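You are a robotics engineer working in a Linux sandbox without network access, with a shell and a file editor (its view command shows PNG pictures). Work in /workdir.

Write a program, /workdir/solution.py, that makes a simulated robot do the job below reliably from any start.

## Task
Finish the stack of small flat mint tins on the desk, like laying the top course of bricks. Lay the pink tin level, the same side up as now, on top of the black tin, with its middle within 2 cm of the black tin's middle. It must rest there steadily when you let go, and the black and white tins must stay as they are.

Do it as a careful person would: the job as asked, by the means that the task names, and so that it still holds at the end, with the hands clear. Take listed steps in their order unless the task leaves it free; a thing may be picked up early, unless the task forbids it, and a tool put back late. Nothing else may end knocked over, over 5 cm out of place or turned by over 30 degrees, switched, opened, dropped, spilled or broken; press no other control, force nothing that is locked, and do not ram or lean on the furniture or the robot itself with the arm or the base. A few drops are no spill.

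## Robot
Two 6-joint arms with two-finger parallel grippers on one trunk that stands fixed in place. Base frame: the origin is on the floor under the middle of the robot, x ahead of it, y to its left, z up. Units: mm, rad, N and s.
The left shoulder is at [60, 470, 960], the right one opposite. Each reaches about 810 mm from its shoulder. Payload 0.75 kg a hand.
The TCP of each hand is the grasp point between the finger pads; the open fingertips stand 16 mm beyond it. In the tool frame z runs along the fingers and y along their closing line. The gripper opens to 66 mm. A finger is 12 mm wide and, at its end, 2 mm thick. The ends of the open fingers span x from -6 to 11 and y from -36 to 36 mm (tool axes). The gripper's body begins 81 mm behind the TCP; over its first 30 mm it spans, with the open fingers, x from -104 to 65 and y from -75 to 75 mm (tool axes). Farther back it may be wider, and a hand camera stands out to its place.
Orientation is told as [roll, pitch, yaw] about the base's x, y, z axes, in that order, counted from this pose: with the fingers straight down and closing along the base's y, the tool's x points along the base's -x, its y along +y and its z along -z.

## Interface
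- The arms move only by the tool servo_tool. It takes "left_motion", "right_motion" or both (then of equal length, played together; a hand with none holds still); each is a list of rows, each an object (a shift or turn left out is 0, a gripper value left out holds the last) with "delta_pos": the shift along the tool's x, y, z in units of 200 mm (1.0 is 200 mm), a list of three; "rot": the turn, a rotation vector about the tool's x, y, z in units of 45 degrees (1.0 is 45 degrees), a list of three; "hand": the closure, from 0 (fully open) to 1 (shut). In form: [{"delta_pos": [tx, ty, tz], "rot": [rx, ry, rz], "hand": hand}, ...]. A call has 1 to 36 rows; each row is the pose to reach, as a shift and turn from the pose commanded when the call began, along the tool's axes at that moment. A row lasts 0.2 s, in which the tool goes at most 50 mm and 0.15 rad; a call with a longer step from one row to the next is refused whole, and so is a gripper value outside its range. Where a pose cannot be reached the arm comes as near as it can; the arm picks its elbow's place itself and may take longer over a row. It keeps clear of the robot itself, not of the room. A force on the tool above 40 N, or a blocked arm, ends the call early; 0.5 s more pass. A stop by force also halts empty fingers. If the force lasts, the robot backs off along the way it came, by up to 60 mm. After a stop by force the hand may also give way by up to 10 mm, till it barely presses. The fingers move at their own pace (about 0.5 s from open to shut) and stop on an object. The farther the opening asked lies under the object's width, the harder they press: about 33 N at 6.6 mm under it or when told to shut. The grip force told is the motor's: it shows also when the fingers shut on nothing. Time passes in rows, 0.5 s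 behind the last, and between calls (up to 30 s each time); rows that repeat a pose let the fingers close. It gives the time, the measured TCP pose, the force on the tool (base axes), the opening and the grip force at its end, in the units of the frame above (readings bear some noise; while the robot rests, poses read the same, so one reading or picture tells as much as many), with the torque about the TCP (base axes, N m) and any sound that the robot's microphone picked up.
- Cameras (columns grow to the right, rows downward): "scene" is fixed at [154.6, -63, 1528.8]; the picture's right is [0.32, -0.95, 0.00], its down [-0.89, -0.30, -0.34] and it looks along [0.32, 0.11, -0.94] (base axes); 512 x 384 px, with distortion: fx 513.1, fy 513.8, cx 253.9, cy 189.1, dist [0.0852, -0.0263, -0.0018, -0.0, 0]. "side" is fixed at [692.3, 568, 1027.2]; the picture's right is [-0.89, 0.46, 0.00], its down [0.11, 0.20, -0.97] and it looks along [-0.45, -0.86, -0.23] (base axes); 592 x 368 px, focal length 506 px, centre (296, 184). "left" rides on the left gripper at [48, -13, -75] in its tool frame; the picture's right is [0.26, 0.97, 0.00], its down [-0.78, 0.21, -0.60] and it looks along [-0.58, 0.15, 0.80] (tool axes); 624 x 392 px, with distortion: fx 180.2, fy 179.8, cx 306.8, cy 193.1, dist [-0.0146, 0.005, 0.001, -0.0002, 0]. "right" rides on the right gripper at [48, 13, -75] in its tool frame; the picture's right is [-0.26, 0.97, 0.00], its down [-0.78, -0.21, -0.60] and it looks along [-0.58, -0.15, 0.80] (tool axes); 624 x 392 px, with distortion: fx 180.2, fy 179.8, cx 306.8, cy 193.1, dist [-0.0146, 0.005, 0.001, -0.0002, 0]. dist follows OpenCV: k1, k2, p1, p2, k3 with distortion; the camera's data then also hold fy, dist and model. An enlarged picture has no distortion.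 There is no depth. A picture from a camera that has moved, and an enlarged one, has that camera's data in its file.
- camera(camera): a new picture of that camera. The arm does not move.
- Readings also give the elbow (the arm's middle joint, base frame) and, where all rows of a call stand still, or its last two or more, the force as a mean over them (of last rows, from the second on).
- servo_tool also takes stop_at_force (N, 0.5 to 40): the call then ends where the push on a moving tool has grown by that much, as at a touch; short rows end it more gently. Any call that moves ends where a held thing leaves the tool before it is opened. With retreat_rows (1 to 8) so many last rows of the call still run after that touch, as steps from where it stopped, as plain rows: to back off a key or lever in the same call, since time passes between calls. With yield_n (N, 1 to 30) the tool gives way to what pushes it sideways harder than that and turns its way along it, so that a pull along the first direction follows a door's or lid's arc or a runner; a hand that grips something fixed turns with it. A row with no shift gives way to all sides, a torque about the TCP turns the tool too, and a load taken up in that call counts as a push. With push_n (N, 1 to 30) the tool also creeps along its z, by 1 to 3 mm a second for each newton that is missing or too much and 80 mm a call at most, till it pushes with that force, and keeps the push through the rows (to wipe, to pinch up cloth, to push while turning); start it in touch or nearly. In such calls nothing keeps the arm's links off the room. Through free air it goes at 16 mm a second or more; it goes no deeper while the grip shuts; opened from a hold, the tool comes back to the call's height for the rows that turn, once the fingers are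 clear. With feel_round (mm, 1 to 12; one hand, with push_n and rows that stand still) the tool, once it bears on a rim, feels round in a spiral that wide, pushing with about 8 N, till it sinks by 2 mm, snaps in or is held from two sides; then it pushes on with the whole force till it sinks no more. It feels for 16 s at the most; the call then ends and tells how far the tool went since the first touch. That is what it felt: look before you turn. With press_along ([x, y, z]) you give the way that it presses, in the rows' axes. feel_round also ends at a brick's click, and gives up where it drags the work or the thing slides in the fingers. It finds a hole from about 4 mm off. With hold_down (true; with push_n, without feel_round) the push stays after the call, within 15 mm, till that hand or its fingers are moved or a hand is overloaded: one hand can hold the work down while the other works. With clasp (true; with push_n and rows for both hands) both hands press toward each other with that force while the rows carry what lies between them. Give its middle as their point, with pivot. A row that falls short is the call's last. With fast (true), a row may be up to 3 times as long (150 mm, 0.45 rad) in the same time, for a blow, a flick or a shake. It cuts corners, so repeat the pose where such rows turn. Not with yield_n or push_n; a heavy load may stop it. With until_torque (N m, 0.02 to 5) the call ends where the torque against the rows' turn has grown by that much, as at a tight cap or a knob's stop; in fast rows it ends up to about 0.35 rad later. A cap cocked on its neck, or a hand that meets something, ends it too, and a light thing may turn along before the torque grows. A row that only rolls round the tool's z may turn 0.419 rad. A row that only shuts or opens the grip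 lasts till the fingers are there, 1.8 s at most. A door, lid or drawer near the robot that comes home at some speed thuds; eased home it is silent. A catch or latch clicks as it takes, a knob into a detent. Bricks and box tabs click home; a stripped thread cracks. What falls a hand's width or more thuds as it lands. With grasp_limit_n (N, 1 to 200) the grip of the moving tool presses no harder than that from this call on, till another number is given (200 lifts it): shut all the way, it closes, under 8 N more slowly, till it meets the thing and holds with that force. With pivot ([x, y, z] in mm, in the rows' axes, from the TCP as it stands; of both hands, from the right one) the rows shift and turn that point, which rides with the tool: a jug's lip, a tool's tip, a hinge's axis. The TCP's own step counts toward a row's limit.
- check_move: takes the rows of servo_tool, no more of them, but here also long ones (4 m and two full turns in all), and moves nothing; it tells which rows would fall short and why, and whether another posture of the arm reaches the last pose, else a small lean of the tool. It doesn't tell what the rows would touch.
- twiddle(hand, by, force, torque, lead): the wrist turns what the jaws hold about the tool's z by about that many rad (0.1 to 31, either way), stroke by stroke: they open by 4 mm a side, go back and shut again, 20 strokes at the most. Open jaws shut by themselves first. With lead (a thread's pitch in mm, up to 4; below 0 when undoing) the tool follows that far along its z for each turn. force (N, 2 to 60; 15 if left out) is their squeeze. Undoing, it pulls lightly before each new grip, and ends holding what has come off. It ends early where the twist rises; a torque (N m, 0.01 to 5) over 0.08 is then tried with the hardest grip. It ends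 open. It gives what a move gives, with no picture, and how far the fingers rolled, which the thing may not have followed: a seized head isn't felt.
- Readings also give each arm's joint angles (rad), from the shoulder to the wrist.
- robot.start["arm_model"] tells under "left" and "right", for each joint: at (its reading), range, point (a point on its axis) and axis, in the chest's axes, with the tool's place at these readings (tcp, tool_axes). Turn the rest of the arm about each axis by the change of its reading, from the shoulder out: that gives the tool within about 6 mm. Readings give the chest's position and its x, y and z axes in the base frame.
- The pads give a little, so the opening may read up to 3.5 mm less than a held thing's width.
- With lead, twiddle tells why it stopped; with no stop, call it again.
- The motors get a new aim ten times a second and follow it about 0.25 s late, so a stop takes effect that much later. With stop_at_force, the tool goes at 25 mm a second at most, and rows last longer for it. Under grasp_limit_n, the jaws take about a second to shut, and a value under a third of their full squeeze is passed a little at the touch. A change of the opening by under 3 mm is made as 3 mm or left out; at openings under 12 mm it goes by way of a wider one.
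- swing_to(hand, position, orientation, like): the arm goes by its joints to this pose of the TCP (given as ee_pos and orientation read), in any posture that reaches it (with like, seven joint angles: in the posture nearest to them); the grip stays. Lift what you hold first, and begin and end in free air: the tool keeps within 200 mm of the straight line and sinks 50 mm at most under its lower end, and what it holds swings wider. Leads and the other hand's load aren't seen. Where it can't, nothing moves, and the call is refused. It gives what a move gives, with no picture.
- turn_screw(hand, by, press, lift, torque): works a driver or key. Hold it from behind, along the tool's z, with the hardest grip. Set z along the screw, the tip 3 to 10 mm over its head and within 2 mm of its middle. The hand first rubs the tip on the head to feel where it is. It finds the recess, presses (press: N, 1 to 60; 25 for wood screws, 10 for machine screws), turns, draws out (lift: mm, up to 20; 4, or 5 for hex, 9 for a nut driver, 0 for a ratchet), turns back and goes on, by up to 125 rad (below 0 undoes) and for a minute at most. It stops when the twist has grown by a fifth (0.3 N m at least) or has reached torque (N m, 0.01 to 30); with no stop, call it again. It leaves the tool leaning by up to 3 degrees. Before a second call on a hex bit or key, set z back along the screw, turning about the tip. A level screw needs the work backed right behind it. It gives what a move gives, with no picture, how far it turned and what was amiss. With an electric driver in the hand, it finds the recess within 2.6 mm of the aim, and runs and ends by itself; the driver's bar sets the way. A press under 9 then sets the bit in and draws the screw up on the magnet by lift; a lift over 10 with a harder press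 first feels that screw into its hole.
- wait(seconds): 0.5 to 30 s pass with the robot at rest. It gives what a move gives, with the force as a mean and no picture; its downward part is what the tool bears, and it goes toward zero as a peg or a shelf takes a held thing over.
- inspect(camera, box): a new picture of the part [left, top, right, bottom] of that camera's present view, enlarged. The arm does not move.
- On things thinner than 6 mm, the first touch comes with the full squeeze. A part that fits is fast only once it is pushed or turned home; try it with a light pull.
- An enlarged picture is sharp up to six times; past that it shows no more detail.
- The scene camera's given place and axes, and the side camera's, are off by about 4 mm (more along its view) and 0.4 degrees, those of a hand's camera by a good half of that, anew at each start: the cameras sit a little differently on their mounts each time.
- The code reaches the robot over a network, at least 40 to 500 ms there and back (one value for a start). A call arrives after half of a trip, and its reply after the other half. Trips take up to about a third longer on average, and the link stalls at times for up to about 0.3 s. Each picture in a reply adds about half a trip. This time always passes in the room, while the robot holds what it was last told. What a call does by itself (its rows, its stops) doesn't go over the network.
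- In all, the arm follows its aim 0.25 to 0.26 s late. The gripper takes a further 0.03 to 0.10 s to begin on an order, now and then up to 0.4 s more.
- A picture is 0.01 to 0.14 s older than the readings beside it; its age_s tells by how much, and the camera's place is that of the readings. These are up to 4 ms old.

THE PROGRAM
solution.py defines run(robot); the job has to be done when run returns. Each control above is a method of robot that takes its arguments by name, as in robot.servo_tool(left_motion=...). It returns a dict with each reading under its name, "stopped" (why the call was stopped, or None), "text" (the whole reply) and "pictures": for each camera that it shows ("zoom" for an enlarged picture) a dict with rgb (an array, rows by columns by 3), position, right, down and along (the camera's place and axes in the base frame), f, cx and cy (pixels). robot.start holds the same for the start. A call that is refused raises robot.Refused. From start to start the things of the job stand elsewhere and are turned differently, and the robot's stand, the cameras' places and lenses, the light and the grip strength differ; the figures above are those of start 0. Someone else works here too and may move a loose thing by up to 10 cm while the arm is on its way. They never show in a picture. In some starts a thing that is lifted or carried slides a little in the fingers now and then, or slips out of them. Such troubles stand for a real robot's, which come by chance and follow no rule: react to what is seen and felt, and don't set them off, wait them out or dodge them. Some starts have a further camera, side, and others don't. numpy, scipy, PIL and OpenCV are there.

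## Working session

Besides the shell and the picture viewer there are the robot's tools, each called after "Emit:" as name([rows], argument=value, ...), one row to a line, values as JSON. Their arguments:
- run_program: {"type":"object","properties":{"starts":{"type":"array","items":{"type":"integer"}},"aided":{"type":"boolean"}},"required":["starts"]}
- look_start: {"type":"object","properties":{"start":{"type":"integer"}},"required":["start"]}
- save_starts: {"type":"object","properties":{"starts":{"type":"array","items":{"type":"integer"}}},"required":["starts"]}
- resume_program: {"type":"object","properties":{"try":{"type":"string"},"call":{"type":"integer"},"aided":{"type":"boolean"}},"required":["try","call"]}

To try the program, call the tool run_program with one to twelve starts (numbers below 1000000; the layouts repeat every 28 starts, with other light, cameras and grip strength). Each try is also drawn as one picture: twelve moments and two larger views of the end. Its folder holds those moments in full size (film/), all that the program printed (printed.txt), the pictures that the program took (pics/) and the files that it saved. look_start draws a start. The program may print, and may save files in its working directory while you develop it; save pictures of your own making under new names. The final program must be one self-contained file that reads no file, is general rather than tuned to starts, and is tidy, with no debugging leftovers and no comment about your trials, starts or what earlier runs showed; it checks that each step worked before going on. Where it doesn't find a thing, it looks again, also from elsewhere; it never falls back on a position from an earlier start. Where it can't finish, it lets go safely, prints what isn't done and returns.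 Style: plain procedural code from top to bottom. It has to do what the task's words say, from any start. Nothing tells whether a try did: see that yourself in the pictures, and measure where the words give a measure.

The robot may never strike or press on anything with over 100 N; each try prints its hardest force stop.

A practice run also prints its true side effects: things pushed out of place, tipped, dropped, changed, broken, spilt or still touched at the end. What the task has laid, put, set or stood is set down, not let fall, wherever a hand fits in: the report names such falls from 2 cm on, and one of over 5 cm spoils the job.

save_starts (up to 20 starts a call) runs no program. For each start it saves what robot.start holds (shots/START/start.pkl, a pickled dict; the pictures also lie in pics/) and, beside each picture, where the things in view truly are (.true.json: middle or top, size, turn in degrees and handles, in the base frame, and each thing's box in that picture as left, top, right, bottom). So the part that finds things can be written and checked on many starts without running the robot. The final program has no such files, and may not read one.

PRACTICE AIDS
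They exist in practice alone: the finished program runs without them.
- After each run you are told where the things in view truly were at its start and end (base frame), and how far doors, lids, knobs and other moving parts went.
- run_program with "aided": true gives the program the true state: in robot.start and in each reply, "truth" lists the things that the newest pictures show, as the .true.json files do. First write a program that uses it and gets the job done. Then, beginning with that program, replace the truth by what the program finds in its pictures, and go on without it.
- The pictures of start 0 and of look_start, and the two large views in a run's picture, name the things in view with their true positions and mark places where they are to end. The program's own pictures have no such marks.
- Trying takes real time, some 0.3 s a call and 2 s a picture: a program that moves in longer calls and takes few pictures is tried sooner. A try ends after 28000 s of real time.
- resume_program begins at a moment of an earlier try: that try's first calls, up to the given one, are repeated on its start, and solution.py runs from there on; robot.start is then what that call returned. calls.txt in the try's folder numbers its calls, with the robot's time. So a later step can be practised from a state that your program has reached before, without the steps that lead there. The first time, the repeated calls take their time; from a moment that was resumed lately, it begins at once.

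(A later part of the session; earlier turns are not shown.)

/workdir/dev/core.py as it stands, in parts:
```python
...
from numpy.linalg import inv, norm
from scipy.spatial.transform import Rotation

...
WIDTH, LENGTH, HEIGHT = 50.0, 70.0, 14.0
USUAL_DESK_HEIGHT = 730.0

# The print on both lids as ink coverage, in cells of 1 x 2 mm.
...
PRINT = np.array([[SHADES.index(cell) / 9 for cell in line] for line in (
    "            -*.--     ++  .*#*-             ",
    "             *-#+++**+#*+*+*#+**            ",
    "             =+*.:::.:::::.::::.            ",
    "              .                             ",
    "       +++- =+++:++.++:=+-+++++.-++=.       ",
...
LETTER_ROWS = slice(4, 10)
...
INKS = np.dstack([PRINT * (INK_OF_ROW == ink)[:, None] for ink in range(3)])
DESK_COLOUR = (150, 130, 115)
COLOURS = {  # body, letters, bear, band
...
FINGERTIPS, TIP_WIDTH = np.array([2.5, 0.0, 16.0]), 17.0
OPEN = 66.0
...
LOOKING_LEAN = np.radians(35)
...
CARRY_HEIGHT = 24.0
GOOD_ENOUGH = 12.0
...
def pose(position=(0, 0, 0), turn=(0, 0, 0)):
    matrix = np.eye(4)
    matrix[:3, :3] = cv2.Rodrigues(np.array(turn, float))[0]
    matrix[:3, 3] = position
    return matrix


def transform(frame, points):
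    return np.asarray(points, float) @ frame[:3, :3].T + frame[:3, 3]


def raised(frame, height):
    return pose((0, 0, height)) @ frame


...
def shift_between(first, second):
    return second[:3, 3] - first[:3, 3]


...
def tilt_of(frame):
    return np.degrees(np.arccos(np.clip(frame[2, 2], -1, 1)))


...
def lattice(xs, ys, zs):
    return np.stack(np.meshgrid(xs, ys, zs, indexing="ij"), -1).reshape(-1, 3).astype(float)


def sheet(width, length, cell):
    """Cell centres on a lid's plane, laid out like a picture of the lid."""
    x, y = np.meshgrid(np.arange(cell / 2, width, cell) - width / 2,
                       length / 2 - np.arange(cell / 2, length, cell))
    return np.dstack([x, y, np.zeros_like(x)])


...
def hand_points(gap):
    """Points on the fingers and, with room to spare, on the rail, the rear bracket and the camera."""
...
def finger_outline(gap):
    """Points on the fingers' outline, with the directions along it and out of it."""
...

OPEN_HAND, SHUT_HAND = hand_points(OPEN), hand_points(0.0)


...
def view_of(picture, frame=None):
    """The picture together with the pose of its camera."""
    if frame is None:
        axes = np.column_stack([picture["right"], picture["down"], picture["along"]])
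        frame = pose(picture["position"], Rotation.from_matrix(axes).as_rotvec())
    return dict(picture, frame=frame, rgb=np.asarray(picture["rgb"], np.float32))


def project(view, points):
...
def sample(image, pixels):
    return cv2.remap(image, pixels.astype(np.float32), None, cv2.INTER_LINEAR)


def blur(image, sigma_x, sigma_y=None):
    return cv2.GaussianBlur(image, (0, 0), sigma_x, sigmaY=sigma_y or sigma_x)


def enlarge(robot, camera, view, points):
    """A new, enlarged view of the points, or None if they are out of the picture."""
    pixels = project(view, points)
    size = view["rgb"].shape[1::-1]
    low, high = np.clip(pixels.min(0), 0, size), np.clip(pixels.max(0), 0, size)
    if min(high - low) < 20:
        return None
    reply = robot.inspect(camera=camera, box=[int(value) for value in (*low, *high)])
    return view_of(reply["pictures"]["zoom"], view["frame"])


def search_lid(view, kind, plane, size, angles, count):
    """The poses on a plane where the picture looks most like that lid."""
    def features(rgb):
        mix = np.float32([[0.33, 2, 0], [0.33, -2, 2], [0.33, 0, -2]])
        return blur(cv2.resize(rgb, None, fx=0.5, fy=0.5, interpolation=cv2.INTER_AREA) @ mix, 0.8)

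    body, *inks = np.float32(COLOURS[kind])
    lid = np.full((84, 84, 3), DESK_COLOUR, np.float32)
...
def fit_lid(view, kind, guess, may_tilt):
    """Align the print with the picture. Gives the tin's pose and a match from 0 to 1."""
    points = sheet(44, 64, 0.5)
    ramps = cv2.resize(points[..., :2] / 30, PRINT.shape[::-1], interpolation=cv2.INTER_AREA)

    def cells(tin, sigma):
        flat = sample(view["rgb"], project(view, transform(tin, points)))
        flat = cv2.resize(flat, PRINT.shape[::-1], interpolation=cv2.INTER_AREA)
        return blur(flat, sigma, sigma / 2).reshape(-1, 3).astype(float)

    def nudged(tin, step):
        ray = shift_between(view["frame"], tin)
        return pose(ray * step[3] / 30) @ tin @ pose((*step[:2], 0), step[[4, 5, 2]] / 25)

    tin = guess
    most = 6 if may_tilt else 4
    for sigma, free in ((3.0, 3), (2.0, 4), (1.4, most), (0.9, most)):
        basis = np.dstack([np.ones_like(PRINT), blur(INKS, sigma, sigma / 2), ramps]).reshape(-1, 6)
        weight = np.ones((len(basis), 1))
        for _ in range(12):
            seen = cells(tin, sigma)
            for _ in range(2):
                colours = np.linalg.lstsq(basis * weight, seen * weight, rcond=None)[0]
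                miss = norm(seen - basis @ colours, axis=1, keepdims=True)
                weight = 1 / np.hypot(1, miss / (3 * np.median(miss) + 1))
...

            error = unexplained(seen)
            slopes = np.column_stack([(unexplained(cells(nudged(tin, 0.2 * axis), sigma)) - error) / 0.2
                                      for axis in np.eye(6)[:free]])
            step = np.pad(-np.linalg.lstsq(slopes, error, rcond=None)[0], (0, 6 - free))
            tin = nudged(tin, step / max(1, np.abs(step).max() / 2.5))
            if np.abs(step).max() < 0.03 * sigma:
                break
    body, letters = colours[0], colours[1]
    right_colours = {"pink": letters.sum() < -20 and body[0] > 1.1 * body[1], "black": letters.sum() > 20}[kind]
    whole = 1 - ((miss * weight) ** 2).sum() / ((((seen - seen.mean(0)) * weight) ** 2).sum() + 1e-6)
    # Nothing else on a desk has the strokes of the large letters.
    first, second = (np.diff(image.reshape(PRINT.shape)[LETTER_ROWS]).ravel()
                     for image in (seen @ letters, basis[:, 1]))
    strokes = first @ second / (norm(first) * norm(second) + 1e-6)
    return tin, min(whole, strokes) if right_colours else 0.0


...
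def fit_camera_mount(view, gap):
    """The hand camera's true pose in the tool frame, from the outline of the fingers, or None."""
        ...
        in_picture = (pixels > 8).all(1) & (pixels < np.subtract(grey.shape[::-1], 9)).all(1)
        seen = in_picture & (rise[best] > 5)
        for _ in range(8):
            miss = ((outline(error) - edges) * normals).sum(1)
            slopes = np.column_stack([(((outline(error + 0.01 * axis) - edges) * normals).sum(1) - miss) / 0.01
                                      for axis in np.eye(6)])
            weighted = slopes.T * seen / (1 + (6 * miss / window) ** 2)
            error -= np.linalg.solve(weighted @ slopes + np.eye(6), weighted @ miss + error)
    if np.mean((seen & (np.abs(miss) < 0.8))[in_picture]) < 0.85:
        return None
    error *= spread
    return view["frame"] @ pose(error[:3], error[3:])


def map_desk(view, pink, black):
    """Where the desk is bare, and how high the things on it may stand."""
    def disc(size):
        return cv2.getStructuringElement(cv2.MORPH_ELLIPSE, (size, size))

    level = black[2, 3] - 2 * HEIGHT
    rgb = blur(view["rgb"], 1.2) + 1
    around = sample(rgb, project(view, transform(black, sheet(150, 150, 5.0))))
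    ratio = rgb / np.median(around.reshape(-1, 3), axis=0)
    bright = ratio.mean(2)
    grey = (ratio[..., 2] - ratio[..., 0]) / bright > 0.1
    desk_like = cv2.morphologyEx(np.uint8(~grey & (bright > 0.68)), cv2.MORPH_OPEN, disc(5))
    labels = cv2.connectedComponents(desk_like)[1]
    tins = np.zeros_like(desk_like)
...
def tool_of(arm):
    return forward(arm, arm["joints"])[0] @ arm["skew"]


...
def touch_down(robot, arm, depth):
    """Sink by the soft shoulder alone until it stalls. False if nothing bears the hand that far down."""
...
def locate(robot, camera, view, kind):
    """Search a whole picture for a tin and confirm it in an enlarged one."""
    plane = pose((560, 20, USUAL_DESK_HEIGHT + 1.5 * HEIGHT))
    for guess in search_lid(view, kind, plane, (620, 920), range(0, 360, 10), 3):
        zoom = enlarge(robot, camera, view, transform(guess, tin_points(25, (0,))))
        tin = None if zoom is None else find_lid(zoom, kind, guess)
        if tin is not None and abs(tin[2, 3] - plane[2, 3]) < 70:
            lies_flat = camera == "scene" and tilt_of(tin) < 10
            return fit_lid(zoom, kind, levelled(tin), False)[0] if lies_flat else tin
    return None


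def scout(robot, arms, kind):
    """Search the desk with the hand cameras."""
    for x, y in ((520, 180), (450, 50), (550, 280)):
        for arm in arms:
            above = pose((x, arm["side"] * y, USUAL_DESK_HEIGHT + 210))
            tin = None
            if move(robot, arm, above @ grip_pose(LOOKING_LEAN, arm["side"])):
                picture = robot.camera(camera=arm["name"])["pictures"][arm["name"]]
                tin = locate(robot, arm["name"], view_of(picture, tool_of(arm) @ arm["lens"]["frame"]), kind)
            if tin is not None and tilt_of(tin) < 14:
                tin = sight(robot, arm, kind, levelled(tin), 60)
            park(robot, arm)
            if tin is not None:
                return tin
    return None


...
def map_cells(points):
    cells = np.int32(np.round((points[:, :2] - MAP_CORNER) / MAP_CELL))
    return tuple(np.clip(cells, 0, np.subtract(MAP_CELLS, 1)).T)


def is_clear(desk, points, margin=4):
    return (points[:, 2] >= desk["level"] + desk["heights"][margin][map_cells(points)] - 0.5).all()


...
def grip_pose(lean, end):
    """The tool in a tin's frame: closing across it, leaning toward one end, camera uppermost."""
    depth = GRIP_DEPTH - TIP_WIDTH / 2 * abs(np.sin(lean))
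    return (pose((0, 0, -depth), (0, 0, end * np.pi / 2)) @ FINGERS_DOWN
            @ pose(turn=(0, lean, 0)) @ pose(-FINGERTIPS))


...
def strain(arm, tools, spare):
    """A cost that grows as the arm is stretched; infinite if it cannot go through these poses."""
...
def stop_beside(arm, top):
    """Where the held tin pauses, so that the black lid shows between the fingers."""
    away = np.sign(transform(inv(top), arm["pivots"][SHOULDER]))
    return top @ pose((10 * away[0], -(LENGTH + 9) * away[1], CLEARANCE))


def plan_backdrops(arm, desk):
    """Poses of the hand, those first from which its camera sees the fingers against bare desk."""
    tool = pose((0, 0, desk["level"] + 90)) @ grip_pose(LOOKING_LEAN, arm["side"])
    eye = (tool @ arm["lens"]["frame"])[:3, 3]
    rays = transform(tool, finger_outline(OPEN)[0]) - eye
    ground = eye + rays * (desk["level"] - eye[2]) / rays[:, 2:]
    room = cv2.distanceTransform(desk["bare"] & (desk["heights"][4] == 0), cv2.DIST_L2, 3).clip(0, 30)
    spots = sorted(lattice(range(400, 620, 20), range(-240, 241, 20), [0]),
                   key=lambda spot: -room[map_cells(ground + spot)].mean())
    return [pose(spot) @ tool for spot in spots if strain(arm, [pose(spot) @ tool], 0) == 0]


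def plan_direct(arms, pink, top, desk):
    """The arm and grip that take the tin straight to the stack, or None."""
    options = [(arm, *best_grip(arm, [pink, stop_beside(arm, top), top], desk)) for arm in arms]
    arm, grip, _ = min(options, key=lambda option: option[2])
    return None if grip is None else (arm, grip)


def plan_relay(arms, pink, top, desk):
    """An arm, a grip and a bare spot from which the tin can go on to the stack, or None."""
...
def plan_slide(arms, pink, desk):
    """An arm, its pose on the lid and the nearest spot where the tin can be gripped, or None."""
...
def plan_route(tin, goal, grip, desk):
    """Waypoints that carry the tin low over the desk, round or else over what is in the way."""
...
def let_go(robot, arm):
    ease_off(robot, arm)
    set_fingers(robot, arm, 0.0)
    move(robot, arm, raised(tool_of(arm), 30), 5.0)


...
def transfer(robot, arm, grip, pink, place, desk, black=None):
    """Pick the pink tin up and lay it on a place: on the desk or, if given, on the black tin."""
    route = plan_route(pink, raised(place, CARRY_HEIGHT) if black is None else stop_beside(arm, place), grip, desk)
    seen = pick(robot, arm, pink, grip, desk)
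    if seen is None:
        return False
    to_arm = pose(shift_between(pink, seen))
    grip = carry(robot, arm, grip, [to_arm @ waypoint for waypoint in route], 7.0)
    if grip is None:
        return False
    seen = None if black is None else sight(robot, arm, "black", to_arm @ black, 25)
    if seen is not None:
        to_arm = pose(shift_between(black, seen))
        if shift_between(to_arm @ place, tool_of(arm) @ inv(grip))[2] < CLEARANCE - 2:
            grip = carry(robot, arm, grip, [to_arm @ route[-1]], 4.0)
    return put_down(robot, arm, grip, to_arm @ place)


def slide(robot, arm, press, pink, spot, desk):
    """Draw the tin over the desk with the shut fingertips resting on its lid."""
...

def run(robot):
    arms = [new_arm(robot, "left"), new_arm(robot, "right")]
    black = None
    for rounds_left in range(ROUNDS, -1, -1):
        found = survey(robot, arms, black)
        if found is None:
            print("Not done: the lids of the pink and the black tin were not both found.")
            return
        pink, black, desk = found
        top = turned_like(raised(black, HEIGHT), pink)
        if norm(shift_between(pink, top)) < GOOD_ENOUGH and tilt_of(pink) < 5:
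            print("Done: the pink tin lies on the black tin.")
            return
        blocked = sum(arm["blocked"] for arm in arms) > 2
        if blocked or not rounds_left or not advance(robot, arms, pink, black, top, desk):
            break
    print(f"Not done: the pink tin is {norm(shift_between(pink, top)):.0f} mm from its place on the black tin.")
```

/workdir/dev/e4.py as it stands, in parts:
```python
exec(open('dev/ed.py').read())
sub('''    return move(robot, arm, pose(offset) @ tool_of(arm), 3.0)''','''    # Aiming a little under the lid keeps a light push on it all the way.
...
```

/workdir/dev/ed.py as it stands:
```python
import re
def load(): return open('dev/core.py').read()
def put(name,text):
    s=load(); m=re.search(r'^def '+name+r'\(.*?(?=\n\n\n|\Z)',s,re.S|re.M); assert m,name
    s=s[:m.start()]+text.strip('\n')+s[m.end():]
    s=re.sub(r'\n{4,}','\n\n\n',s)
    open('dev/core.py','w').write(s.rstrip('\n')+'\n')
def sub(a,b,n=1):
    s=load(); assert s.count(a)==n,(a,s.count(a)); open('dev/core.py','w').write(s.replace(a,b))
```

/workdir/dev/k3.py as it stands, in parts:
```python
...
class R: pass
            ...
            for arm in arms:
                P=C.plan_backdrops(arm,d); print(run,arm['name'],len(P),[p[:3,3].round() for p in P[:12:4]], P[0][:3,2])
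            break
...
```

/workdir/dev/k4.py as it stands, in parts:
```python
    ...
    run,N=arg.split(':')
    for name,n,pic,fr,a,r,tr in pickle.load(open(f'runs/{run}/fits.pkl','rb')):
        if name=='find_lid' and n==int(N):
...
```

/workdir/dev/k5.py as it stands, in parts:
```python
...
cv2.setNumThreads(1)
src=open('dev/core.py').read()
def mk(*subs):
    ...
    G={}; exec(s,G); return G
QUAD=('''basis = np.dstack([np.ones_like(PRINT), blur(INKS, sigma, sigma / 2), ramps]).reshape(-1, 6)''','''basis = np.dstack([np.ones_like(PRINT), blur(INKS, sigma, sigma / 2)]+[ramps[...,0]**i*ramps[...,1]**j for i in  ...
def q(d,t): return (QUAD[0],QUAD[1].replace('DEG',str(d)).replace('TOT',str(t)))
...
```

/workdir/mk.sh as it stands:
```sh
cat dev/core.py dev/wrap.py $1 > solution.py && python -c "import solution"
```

```bash
cd /workdir && cat > dev/e5.py <<'E'
exec(open('dev/ed.py').read())
sub('''DESK_COLOUR = (150''','''# Smooth patterns over the lid, of which shadows and sheen are made up.
LIGHTING = polyvander2d(*np.meshgrid(*(np.linspace(-1, 1, size) for size in PRINT.shape[::-1])), (2, 2))
DESK_COLOUR = (150''')
sub('''from scipy.spatial''','''from numpy.polynomial.polynomial import polyvander2d
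from scipy.spatial''')
sub('''    ramps = cv2.resize(points[..., :2] / 30, PRINT.shape[::-1], interpolation=cv2.INTER_AREA)
''','')
sub('''np.dstack([np.ones_like(PRINT), blur(INKS, sigma, sigma / 2), ramps]).reshape(-1, 6)''','''np.dstack([blur(INKS, sigma, sigma / 2), LIGHTING]).reshape(PRINT.size, -1)''')
sub('''body, letters = colours[0], colours[1]''','''letters, body = colours[0], colours[3]''')
sub('[in_picture]) < 0.85:','[in_picture]) < 0.78:')
put('plan_backdrops','''
def plan_backdrops(arm, desk):
    """Poses of the hand, those first from which its camera sees the fingers against bare desk."""
    tool = pose((0, 0, desk["level"] + 70)) @ grip_pose(LOOKING_LEAN, arm["side"])
    eye = (tool @ arm["lens"]["frame"])[:3, 3]
    outline = finger_outline(OPEN)[0]
    rays = transform(tool, outline[outline[:, 2] > -20]) - eye
    ground = eye + rays * (desk["level"] - eye[2]) / rays[:, 2:]
    room = cv2.distanceTransform(desk["bare"] & (desk["heights"][4] == 0), cv2.DIST_L2, 3)
    spots = sorted(lattice(range(400, 620, 20), range(-240, 241, 20), [0]),
                   key=lambda spot: np.exp(-room[map_cells(ground + spot)] / 20).sum())
    return [tool for tool in (pose(spot) @ tool for spot in spots)
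            if strain(arm, [tool], 0) == 0 and is_clear(desk, transform(raised(tool, -30), OPEN_HAND), 10)]
''')
sub('''    tool = pose((0, 0, desk["level"] + 70)) @ grip_pose(LOOKING_LEAN, arm["side"])
    eye = (tool @ arm''','''    hand = pose((0, 0, desk["level"] + 70)) @ grip_pose(LOOKING_LEAN, arm["side"])
    eye = (hand @ arm''')
sub('rays = transform(tool, outline','rays = transform(hand, outline')
sub('(pose(spot) @ tool for spot in spots)','(pose(spot) @ hand for spot in spots)')
E
python dev/e5.py && python dev/k3.py && cat > dev/k6.py <<'E'
import sys,glob,pickle,numpy as np,cv2
from multiprocessing import Pool
cv2.setNumThreads(1)
sys.path.insert(0,'dev'); import core as C
def work(f):
    out=[]
    for name,n,pic,fr,a,r,tr in pickle.load(open(f,'rb')):
        if name=='fit_camera_mount' and f[5:8]>='010':
            m=C.fit_camera_mount(C.view_of(pic,fr),*a)
            if m is None or r is None: print(f,n,None if m is None else m[:3,3].round(1))
        if name!='find_lid': continue
        v=C.view_of(pic,fr); best=None
        for st in C.search_lid(v,a[0],a[1],(160,160),range(-24,25,6),1)+[a[1]]:
            t,m=C.fit_lid(v,a[0],st,True)
            if best is None or m>best[1]: best=(t,m)
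            if m>0.8: break
        out.append((f[5:-9],n,a[0],fr[2,3]>200,r is not None,best[1],-1 if r is None else np.linalg.norm(r[:3,3]-best[0][:3,3]),C.tilt_of(best[0])))
    return out
if __name__=='__main__':
    R=sum(Pool(2).map(work,sorted(glob.glob('runs/009*/fits.pkl')+glob.glob('runs/01*/fits.pkl')+['runs/007_start57/fits.pkl'])),[])
    for scene in (0,1):
        m=np.array([r[5] for r in R if r[3]==scene]); print(scene,np.histogram(m,[-1,.1,.2,.4,.6,.8,.9,.95,1])[0])
    print('scene tilt',np.percentile([r[7] for r in R if r[3] and r[5]>.8 and r[7]<15],[50,90,100]))
    for r in R:
        if 0.2<r[5]<0.9: print(r)
E
export OMP_NUM_THREADS=1 OPENBLAS_NUM_THREADS=1; python dev/k6.py
```

```text
007_start29 left 114 [array([460.,  91., 796.]), array([480.,  91., 796.]), array([460.,  51., 796.])] [-0.  -0.6 -0.8]
007_start29 right 118 [array([440.,  29., 796.]), array([440.,   9., 796.]), array([400.,  29., 796.])] [-0.   0.6 -0.8]
009_start6 left 118 [array([500.,  91., 802.]), array([520.,  91., 802.]), array([500., 231., 802.])] [-0.  -0.6 -0.8]
009_start6 right 118 [array([460.,   9., 802.]), array([420.,  49., 802.]), array([420.,  29., 802.])] [-0.   0.6 -0.8]
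009_start22 left 118 [array([520.,  91., 803.]), array([500., 111., 803.]), array([500.,  71., 803.])] [-0.  -0.6 -0.8]
009_start22 right 118 [array([ 540., -131.,  803.]), array([ 540., -151.,  803.]), array([ 560., -151.,  803.])] [-0.   0.6 -0.8]
009_start7 left 118 [array([540.,  91., 804.]), array([540., 131., 804.]), array([520., 151., 804.])] [-0.  -0.6 -0.8]
009_start7 right 118 [array([ 560., -131.,  804.]), array([ 540., -151.,  804.]), array([ 560., -171.,  804.])] [-0.   0.6 -0.8]
009_start17 left 117 [array([540.,  91., 795.]), array([540., 111., 795.]), array([520., 171., 795.])] [-0.  -0.6 -0.8]
009_start17 right 117 [array([ 540., -131.,  795.]), array([ 560., -131.,  795.]), array([ 560., -171.,  795.])] [-0.   0.6 -0.8]
[123.6 139.7] [467.5 296.7]
[167.8 103.6] [452.3 284.1]
[148.5 138.3] [487.5 293. ]
[163.9 102.6] [444.2 281.1]
runs/010_start4/fits.pkl 7 [ 47.5 -13.2 -71.8]
runs/012_start19/fits.pkl 12 [ 43.4 -13.3 -71.1]
runs/012_start19/fits.pkl 14 None
runs/012_start19/fits.pkl 16 [ 43.4 -13.2 -71.2]
0 [452   0   0   0   0   0   0   0]
1 [249   0   0   0   0   0   0   0]Traceback (most recent call last):
  File "/workdir/dev/k6.py", line 23, in <module>
    print('scene tilt',np.percentile([r[7] for r in R if r[3] and r[5]>.8 and r[7]<15],[50,90,100]))
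                       ~~~~~~~~~~~~~^^^^^^^^^^^^^^^^^^^^^^^^^^^^^^^^^^^^^^^^^^^^^^^^^^^^^^^^^^^^^^^
    return _quantile_unchecked(
        a, q, axis, out, overwrite_input, method, keepdims, weights)
    return _ureduce(a,
                    func=_quantile_ureduce_func,
    ...<5 lines>...
                    overwrite_input=overwrite_input,
                    method=method)
    r = func(a, **kwargs)
    result = _quantile(arr,
                       quantiles=q,
    ...<2 lines>...
                       out=out,
                       weights=wgt)
    slices_having_nans = np.isnan(arr[-1, ...])
                                  ~~~^^^^^^^^^
IndexError: index -1 is out of bounds for axis 0 with size 0
```

```bash
cd /workdir && python - <<'E'
exec(open('dev/ed.py').read())
sub('(seen @ letters, basis[:, 1])','(seen @ letters, basis[:, 0])')
E
export OMP_NUM_THREADS=1 OPENBLAS_NUM_THREADS=1; python dev/k6.py 2>&1 | tail -20
```

```text
runs/010_start4/fits.pkl 7 [ 47.5 -13.2 -71.8]
runs/012_start19/fits.pkl 12 [ 43.4 -13.3 -71.1]
runs/012_start19/fits.pkl 14 None
runs/012_start19/fits.pkl 16 [ 43.4 -13.2 -71.2]
0 [  8   0   0   0   1   0  12 431]
1 [ 77   5  10   2   0   0   0 155]
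scene tilt [1.27782427 3.45406651 9.99875215]
('007_start57', 59, 'black', np.True_, True, np.float64(0.2054277741357287), np.float64(241.50113256990255), np.float64(34.945082581584245))
('007_start57', 80, 'black', np.True_, True, np.float64(0.20132942843811769), np.float64(228.72089573902443), np.float64(35.85896174137272))
('007_start57', 87, 'black', np.True_, True, np.float64(0.22941547063595719), np.float64(241.30634071290052), np.float64(34.90088470729828))
('007_start57', 94, 'black', np.True_, True, np.float64(0.2546460221064322), np.float64(273.8578405188004), np.float64(35.841919157369226))
('007_start57', 115, 'black', np.True_, True, np.float64(0.2400570400007904), np.float64(268.65539769125684), np.float64(35.343002827199385))
('007_start57', 122, 'black', np.True_, True, np.float64(0.20199561591722967), np.float64(248.86296278033845), np.float64(35.83454789326261))
('007_start57', 129, 'black', np.True_, True, np.float64(0.22329664655874787), np.float64(245.09977243524972), np.float64(35.46645297369493))
('009_start20', 97, 'black', np.True_, False, np.float64(0.24243360177321618), -1, np.float64(21.390076708100857))
('009_start6', 41, 'black', np.True_, False, np.float64(0.34157698778074896), -1, np.float64(5.040991587613287))
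('011_start0', 31, 'black', np.True_, False, np.float64(0.4177191536428982), -1, np.float64(4.730482290457808))
('011_start0', 66, 'black', np.True_, False, np.float64(0.40215337490708264), -1, np.float64(5.514769908978099))
('011_start38', 31, 'pink', np.True_, True, np.float64(0.2661534946053242), np.float64(75.15691064258694), np.float64(7.987946169589516))
('012_start24', 62, 'pink', np.False_, False, np.float64(0.6662623382985239), -1, np.float64(155.90150385192072))
```

```bash
cd /workdir && cat > dev/k7.py <<'E'
import sys,glob,pickle,numpy as np,cv2
from multiprocessing import Pool
cv2.setNumThreads(1)
src=open('dev/core.py').read()
def mk(*subs):
    s=src
    for a,b in subs:
        assert a in s,a; s=s.replace(a,b)
    G={}; exec(s,G); return G
ST='((3.0, 3), (2.0, 4), (1.4, most), (0.9, most))'
def lin(th): return ('sigma / 2), LIGHTING])',f'sigma / 2), LIGHTING[...,[0,1,3]] if sigma>{th} else LIGHTING])')
V={'q':mk(),'lin3':mk(lin(2.5)),'lin2':mk(lin(1.5)),'early':mk((ST,'((3.0, 3), (2.4, 4), (2.0, most), (1.4, most), (0.9, most))')),
 'early2':mk((ST,'((3.0, 3), (2.4, most), (1.5, most), (0.9, most))')),'early2lin':mk(lin(2.5),(ST,'((3.0, 3), (2.4, most), (1.5, most), (0.9, most))'))}
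CASES={'011_start38':[31],'011_start23':[100],'012_start26':[59],'012_start21':[75,106,52,141,4,5],'012_start24':[60],'010_start13':[71],'010_start18':[72]}
def work(run):
    for name,n,pic,fr,a,r,tr in pickle.load(open(f'runs/{run}/fits.pkl','rb')):
        if name!='find_lid' or n not in CASES[run]: continue
        row=[]
        for k,G in V.items():
            rng=np.random.default_rng(0); v=G['view_of'](pic,fr)
            st=(G['search_lid'](v,a[0],a[1],(160,160),range(-24,25,6),1)+[a[1]])[0]
            row.append(sum(G['fit_lid'](v,a[0],st@G['pose'](rng.normal(0,2,3),rng.normal(0,.05,3)),True)[1]>0.8 for _ in range(20)))
        print(run,n,a[0],np.array(row),flush=True)
if __name__=='__main__':
    print(list(V)); Pool(2).map(work,list(CASES))
E
export OMP_NUM_THREADS=1 OPENBLAS_NUM_THREADS=1; python dev/k7.py
```

```text
['q', 'lin3', 'lin2', 'early', 'early2', 'early2lin']
011_start38 31 pink [ 7 20 20  7  7 20]
011_start23 100 pink [ 9 20 20  9  9 20]
012_start21 4 pink [20 20 20 20 20 20]
012_start21 5 black [20 20 20 20 20 20]
012_start26 59 pink [ 9 19 19  9  9 19]
012_start21 52 pink [20 20 20 20 20 20]
012_start24 60 pink [15 20 20 15 15 20]
010_start13 71 pink [20 20 20 20 20 20]
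012_start21 75 pink [19 20 20 19 19 20]
010_start18 72 black [19 20 20 19 19 20]
012_start21 106 pink [19 20 20 19 19 20]
012_start21 141 pink [19 20 20 19 19 20]
```

```bash
cd /workdir && cat > dev/e6.py <<'E'
exec(open('dev/ed.py').read())
sub('''# Smooth patterns over the lid, of which shadows and sheen are made up.
LIGHTING = polyvander2d(*np.meshgrid(*(np.linspace(-1, 1, size) for size in PRINT.shape[::-1])), (2, 2))
''','')
put('fit_lid','''
def lid_cells(view, tin, sigma):
    """The colours that the picture has in the cells of the print, if the tin lies so."""
    flat = sample(view["rgb"], project(view, transform(tin, PRINTED_AREA)))
    flat = cv2.resize(flat, PRINT.shape[::-1], interpolation=cv2.INTER_AREA)
    return blur(flat, sigma, sigma / 2).reshape(-1, 3).astype(float)


def nudged(view, tin, step):
    """The tin shifted and turned in its plane, moved along the line of sight, and tilted."""
    ray = shift_between(view["frame"], tin)
    return pose(ray * step[3] / 30) @ tin @ pose((*step[:2], 0), step[[4, 5, 2]] / 25)


def unexplained(cells, weight, span):
    cells = (cells - cells.mean(0)) * weight
    return (cells - span @ (span.T @ cells)).ravel() / (cells.std() + 1)


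def fit_lid(view, kind, tin, may_tilt):
    """Align the print with the picture, coarse to fine. Gives the tin's pose and a match up to 1."""
    across, down = np.meshgrid(np.linspace(-1, 1, PRINT.shape[1]), np.linspace(-1, 1, PRINT.shape[0]))
    most = 6 if may_tilt else 4
    for sigma, free, degree in ((3.0, 3, 1), (2.0, 4, 2), (1.4, most, 2), (0.9, most, 2)):
        lighting = polyvander2d(across, down, (degree, degree))
        basis = np.dstack([blur(INKS, sigma, sigma / 2), lighting]).reshape(PRINT.size, -1)
        weight = np.ones((PRINT.size, 1))
        for _ in range(12):
            seen = lid_cells(view, tin, sigma)
            for _ in range(2):
                colours = np.linalg.lstsq(basis * weight, seen * weight, rcond=None)[0]
                miss = norm(seen - basis @ colours, axis=1, keepdims=True)
                weight = 1 / np.hypot(1, miss / (3 * np.median(miss) + 1))
            span = np.linalg.qr(basis * weight)[0]
            error = unexplained(seen, weight, span)
            nearby = [lid_cells(view, nudged(view, tin, 0.2 * axis), sigma) for axis in np.eye(6)[:free]]
            slopes = np.column_stack([(unexplained(cells, weight, span) - error) / 0.2 for cells in nearby])
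            step = np.pad(-np.linalg.lstsq(slopes, error, rcond=None)[0], (0, 6 - free))
            tin = nudged(view, tin, step / max(1, np.abs(step).max() / 2.5))
            if np.abs(step).max() < 0.03 * sigma:
                break
    letters, body = colours[0], colours[3]
    if not (letters.sum() > 20 if kind == "black" else letters.sum() < -20 and body[0] > 1.1 * body[1]):
        return tin, 0.0
    whole = 1 - norm(miss * weight) ** 2 / (norm((seen - seen.mean(0)) * weight) ** 2 + 1e-6)
    # The strokes of the large letters tell a lid from other things of like colours.
    first, second = (np.diff(image.reshape(PRINT.shape)[LETTER_ROWS]).ravel()
                     for image in (seen @ letters, basis[:, 0]))
    return tin, min(whole, first @ second / (norm(first) * norm(second) + 1e-6))
''')
sub('''OPEN_HAND, SHUT_HAND = hand_points(OPEN), hand_points(0.0)
''','''PRINTED_AREA = sheet(PRINT.shape[1], 2 * PRINT.shape[0], 0.5)
OPEN_HAND, SHUT_HAND = hand_points(OPEN), hand_points(0.0)
''')
sub('tilt_of(tin) < 10','tilt_of(tin) < LEANING')
sub('tilt_of(tin) < 14','tilt_of(tin) < LEANING')
sub('''USUAL_DESK_HEIGHT = 730.0
''','''USUAL_DESK_HEIGHT = 730.0  # where the search begins; the pictures tell the real height
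LEANING = 15.0  # degrees; a tin that seems less tilted than this lies flat
''')
E
python dev/e6.py && export OMP_NUM_THREADS=1 OPENBLAS_NUM_THREADS=1 && python - <<'E'
s=open('dev/k7.py').read(); i=s.index("V={"); j=s.index("CASES=")
open('dev/k7.py','w').write(s[:i]+"V={'q':mk()}\n"+s[j:])
E
python dev/k7.py | awk '{printf "%s ", $NF}'; python dev/k6.py 2>&1 | grep -v "'black'" | tail
```

```text
['q'] [20] [20] [20] [20] [20] [20] [20] [20] [20] [20] [20] [20] runs/010_start4/fits.pkl 7 [ 47.5 -13.2 -71.8]
runs/012_start19/fits.pkl 12 [ 43.4 -13.3 -71.1]
runs/012_start19/fits.pkl 14 None
runs/012_start19/fits.pkl 16 [ 43.4 -13.2 -71.2]
0 [  7   0   0   1   1   0  12 431]
1 [ 81   9   1   2   0   0   0 156]
scene tilt [ 1.30775822  3.34927013 10.70163596]
('009_start22', 10, 'pink', np.False_, False, np.float64(0.42348092735245374), -1, np.float64(138.4953737457447))
('012_start24', 62, 'pink', np.False_, False, np.float64(0.6270526815325876), -1, np.float64(156.36181835717807))
```

```bash
cd /workdir && cat > dev/e7.py <<'E'
exec(open('dev/ed.py').read())
put('advance','''
def break_off(robot, arm, desk):
    """Set down whatever is between the fingers, right where it is."""
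    if 3 < arm["gap"] < OPEN - 1:
        for _ in range(3):
            if touch_down(robot, arm, tool_of(arm)[2, 3] - desk["level"]):
                break
        let_go(robot, arm)


def advance(robot, arms, pink, black, top, desk):
    """Try the next step toward the stack. False if there is none."""
    if plan := plan_direct(arms, pink, top, desk):
        arm, grip = plan
        worked = transfer(robot, arm, grip, pink, top, desk, black)
    elif plan := plan_relay(arms, pink, top, desk):
        arm, grip, spot = plan
        worked = transfer(robot, arm, grip, pink, spot, desk)
    elif plan := plan_slide(arms, pink, desk):
        arm, press, spot = plan
        worked = slide(robot, arm, press, pink, spot, desk)
    else:
        return False
    if not worked:
        break_off(robot, arm, desk)
    return True
''')
sub('''    route = plan_route(pink, raised(place, CARRY_HEIGHT) if black is None else stop_beside(arm, place), grip, desk)
''','''    pause = raised(place, CARRY_HEIGHT) if black is None else stop_beside(arm, place)
    route = plan_route(pink, pause, grip, desk)
''')
sub('[to_arm @ route[-1]]','[to_arm @ pause]')
sub('''    to_arm = pose(shift_between(pink, seen))
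''','''    to_arm = pose(shift_between(pink, seen))  # from the fixed camera's measures to this arm's
''')
sub('''def run(robot):
''','''def run(robot):
    """Look at the desk and take one step, until the pictures show the pink tin on the black one."""
''')
E
python dev/e7.py && awk 'length>110{print FILENAME": "FNR": "$0}' dev/core.py; python -m pyflakes dev/core.py 2>&1 | head
```

```text
dev/core.py: 338:             slopes = np.column_stack([(((outline(error + 0.01 * axis) - edges) * normals).sum(1) - miss) / 0.01
dev/core.py: 380:     return {"level": level, "bare": sample(desk, project(view, ground)), "top": sample(top, project(view, ground)),
dev/core.py: 399:         "home": pose(model["tcp"] + chest, Rotation.from_matrix(np.transpose(model["tool_axes"])).as_rotvec()),
dev/core.py: 818:             miss = transform(inv(raised(pink, height)) @ tool_of(arm), FINGERTIPS) - transform(grip, FINGERTIPS)
dev/core.py: 942:     print(f"Not done: the pink tin is {norm(shift_between(pink, top)):.0f} mm from its place on the black tin.")
python3.13: No module named pyflakes
```

```bash
cd /workdir && cat > dev/e8.py <<'E'
exec(open('dev/ed.py').read())
put('fit_camera_mount','''
def remounted(view, error):
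    """The view with its camera shifted and turned, in units of a mount's usual error."""
    return dict(view, frame=view["frame"] @ pose(3 * error[:3], 0.004 * error[3:]))


def fit_camera_mount(view, gap):
    """The hand camera's true pose in the tool frame, from the outline of the fingers, or None."""
    points, along, outward = finger_outline(gap)
    grey = blur(view["rgb"].mean(2), 0.8)
    error = np.zeros(6)
    for window in view["f"] * np.array([0.07, 0.04, 0.02, 0.012]):
        pixels, ahead, outside = project(remounted(view, error), [points, points + along, points + outward])
        normals = (ahead - pixels)[:, ::-1] * (-1, 1)
        normals /= norm(normals, axis=1, keepdims=True)
        normals *= np.sign(((outside - pixels) * normals).sum(1, keepdims=True))
        probes = pixels[:, None] + np.arange(-window, window, 0.25)[:, None] * normals[:, None]
        inside = sample(grey, probes - normals[:, None])
        rise = sample(grey, probes + normals[:, None]) - inside
        edges = np.arange(len(points)), np.argmax(rise / np.sqrt(inside + 20), axis=1)
        in_picture = (pixels > 8).all(1) & (pixels < np.subtract(grey.shape[::-1], 9)).all(1)
        seen = in_picture & (rise[edges] > 5)
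        for _ in range(8):
            miss, *nearby = (((project(remounted(view, trial), points) - probes[edges]) * normals).sum(1)
                             for trial in [error, *(error + 0.01 * np.eye(6))])
            slopes = (nearby - miss) / 0.01
            weighted = slopes * seen / (1 + (6 * miss / window) ** 2)
            error -= np.linalg.solve(weighted @ slopes.T + np.eye(6), weighted @ miss + error)
    agree = seen & (np.abs(miss) < 0.8)
    return remounted(view, error)["frame"] if agree.sum() > 0.78 * in_picture.sum() else None
''')
sub('''    return {"level": level, "bare": sample(desk, project(view, ground)), "top": sample(top, project(view, ground)),
            "heights": {margin: cv2.dilate(heights, disc(margin + 1)) for margin in (0, 4, 10)}}''','''    return {
        "level": level,
        "bare": sample(desk, project(view, ground)),
        "top": sample(top, project(view, ground)),
        "heights": {margin: cv2.dilate(heights, disc(margin + 1)) for margin in (0, 4, 10)},
    }''')
sub('''    def disc(size):
        return cv2.getStructuringElement(cv2.MORPH_ELLIPSE, (size, size))

''','')
sub('''def enlarge(''','''def disc(size):
    return cv2.getStructuringElement(cv2.MORPH_ELLIPSE, (size, size))


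def features(rgb):
    """Brightness and two colour contrasts, at half size."""
    mix = np.float32([[0.33, 2, 0], [0.33, -2, 2], [0.33, 0, -2]])
    return blur(cv2.resize(rgb, None, fx=0.5, fy=0.5, interpolation=cv2.INTER_AREA) @ mix, 0.8)


def enlarge(''')
sub('''    def features(rgb):
        mix = np.float32([[0.33, 2, 0], [0.33, -2, 2], [0.33, 0, -2]])
        return blur(cv2.resize(rgb, None, fx=0.5, fy=0.5, interpolation=cv2.INTER_AREA) @ mix, 0.8)

''','')
sub('''def transform(frame''','''def pose_from_axes(position, axes):
    return pose(position, Rotation.from_matrix(np.transpose(axes)).as_rotvec())


def transform(frame''')
sub('pose(model["tcp"] + chest, Rotation.from_matrix(np.transpose(model["tool_axes"])).as_rotvec())','pose_from_axes(model["tcp"] + chest, model["tool_axes"])')
sub('''        axes = np.column_stack([picture["right"], picture["down"], picture["along"]])
        frame = pose(picture["position"], Rotation.from_matrix(axes).as_rotvec())
''','''        frame = pose_from_axes(picture["position"], [picture["right"], picture["down"], picture["along"]])
''')
sub('''            miss = transform(inv(raised(pink, height)) @ tool_of(arm), FINGERTIPS) - transform(grip, FINGERTIPS)
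            if (np.abs(miss) < np.multiply(tolerance, leeway)).all():''','''            tips = transform(inv(raised(pink, height)) @ tool_of(arm), FINGERTIPS)
            if (np.abs(tips - transform(grip, FINGERTIPS)) < np.multiply(tolerance, leeway)).all():''')
sub('''        if norm(shift_between(pink, top)) < GOOD_ENOUGH and tilt_of(pink) < 5:''','''        distance = norm(shift_between(pink, top))
        if distance < GOOD_ENOUGH and tilt_of(pink) < 5:''')
sub('{norm(shift_between(pink, top)):.0f}','{distance:.0f}')
sub('for trial in [error','for guess in [error'); sub('remounted(view, trial)','remounted(view, guess)')
E
python dev/e8.py && awk 'length>110{print FILENAME": "FNR": "$0}' dev/core.py; export OMP_NUM_THREADS=1 OPENBLAS_NUM_THREADS=1; python dev/k6.py 2>&1 | grep -v "'black'" | head -7; python dev/k3.py | head -2; sh mk.sh && echo built
```

```text
runs/010_start4/fits.pkl 7 [ 47.5 -13.2 -71.8]
runs/012_start19/fits.pkl 12 [ 43.4 -13.3 -71.1]
runs/012_start19/fits.pkl 14 None
runs/012_start19/fits.pkl 16 [ 43.4 -13.2 -71.2]
0 [  7   0   0   1   1   0  12 431]
1 [ 81   9   1   2   0   0   0 156]
scene tilt [ 1.30775822  3.34927013 10.70163596]
007_start29 left 114 [array([460.,  91., 796.]), array([480.,  91., 796.]), array([460.,  51., 796.])] [-0.  -0.6 -0.8]
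007_start29 right 118 [array([440.,  29., 796.]), array([440.,   9., 796.]), array([400.,  29., 796.])] [-0.   0.6 -0.8]
built
```

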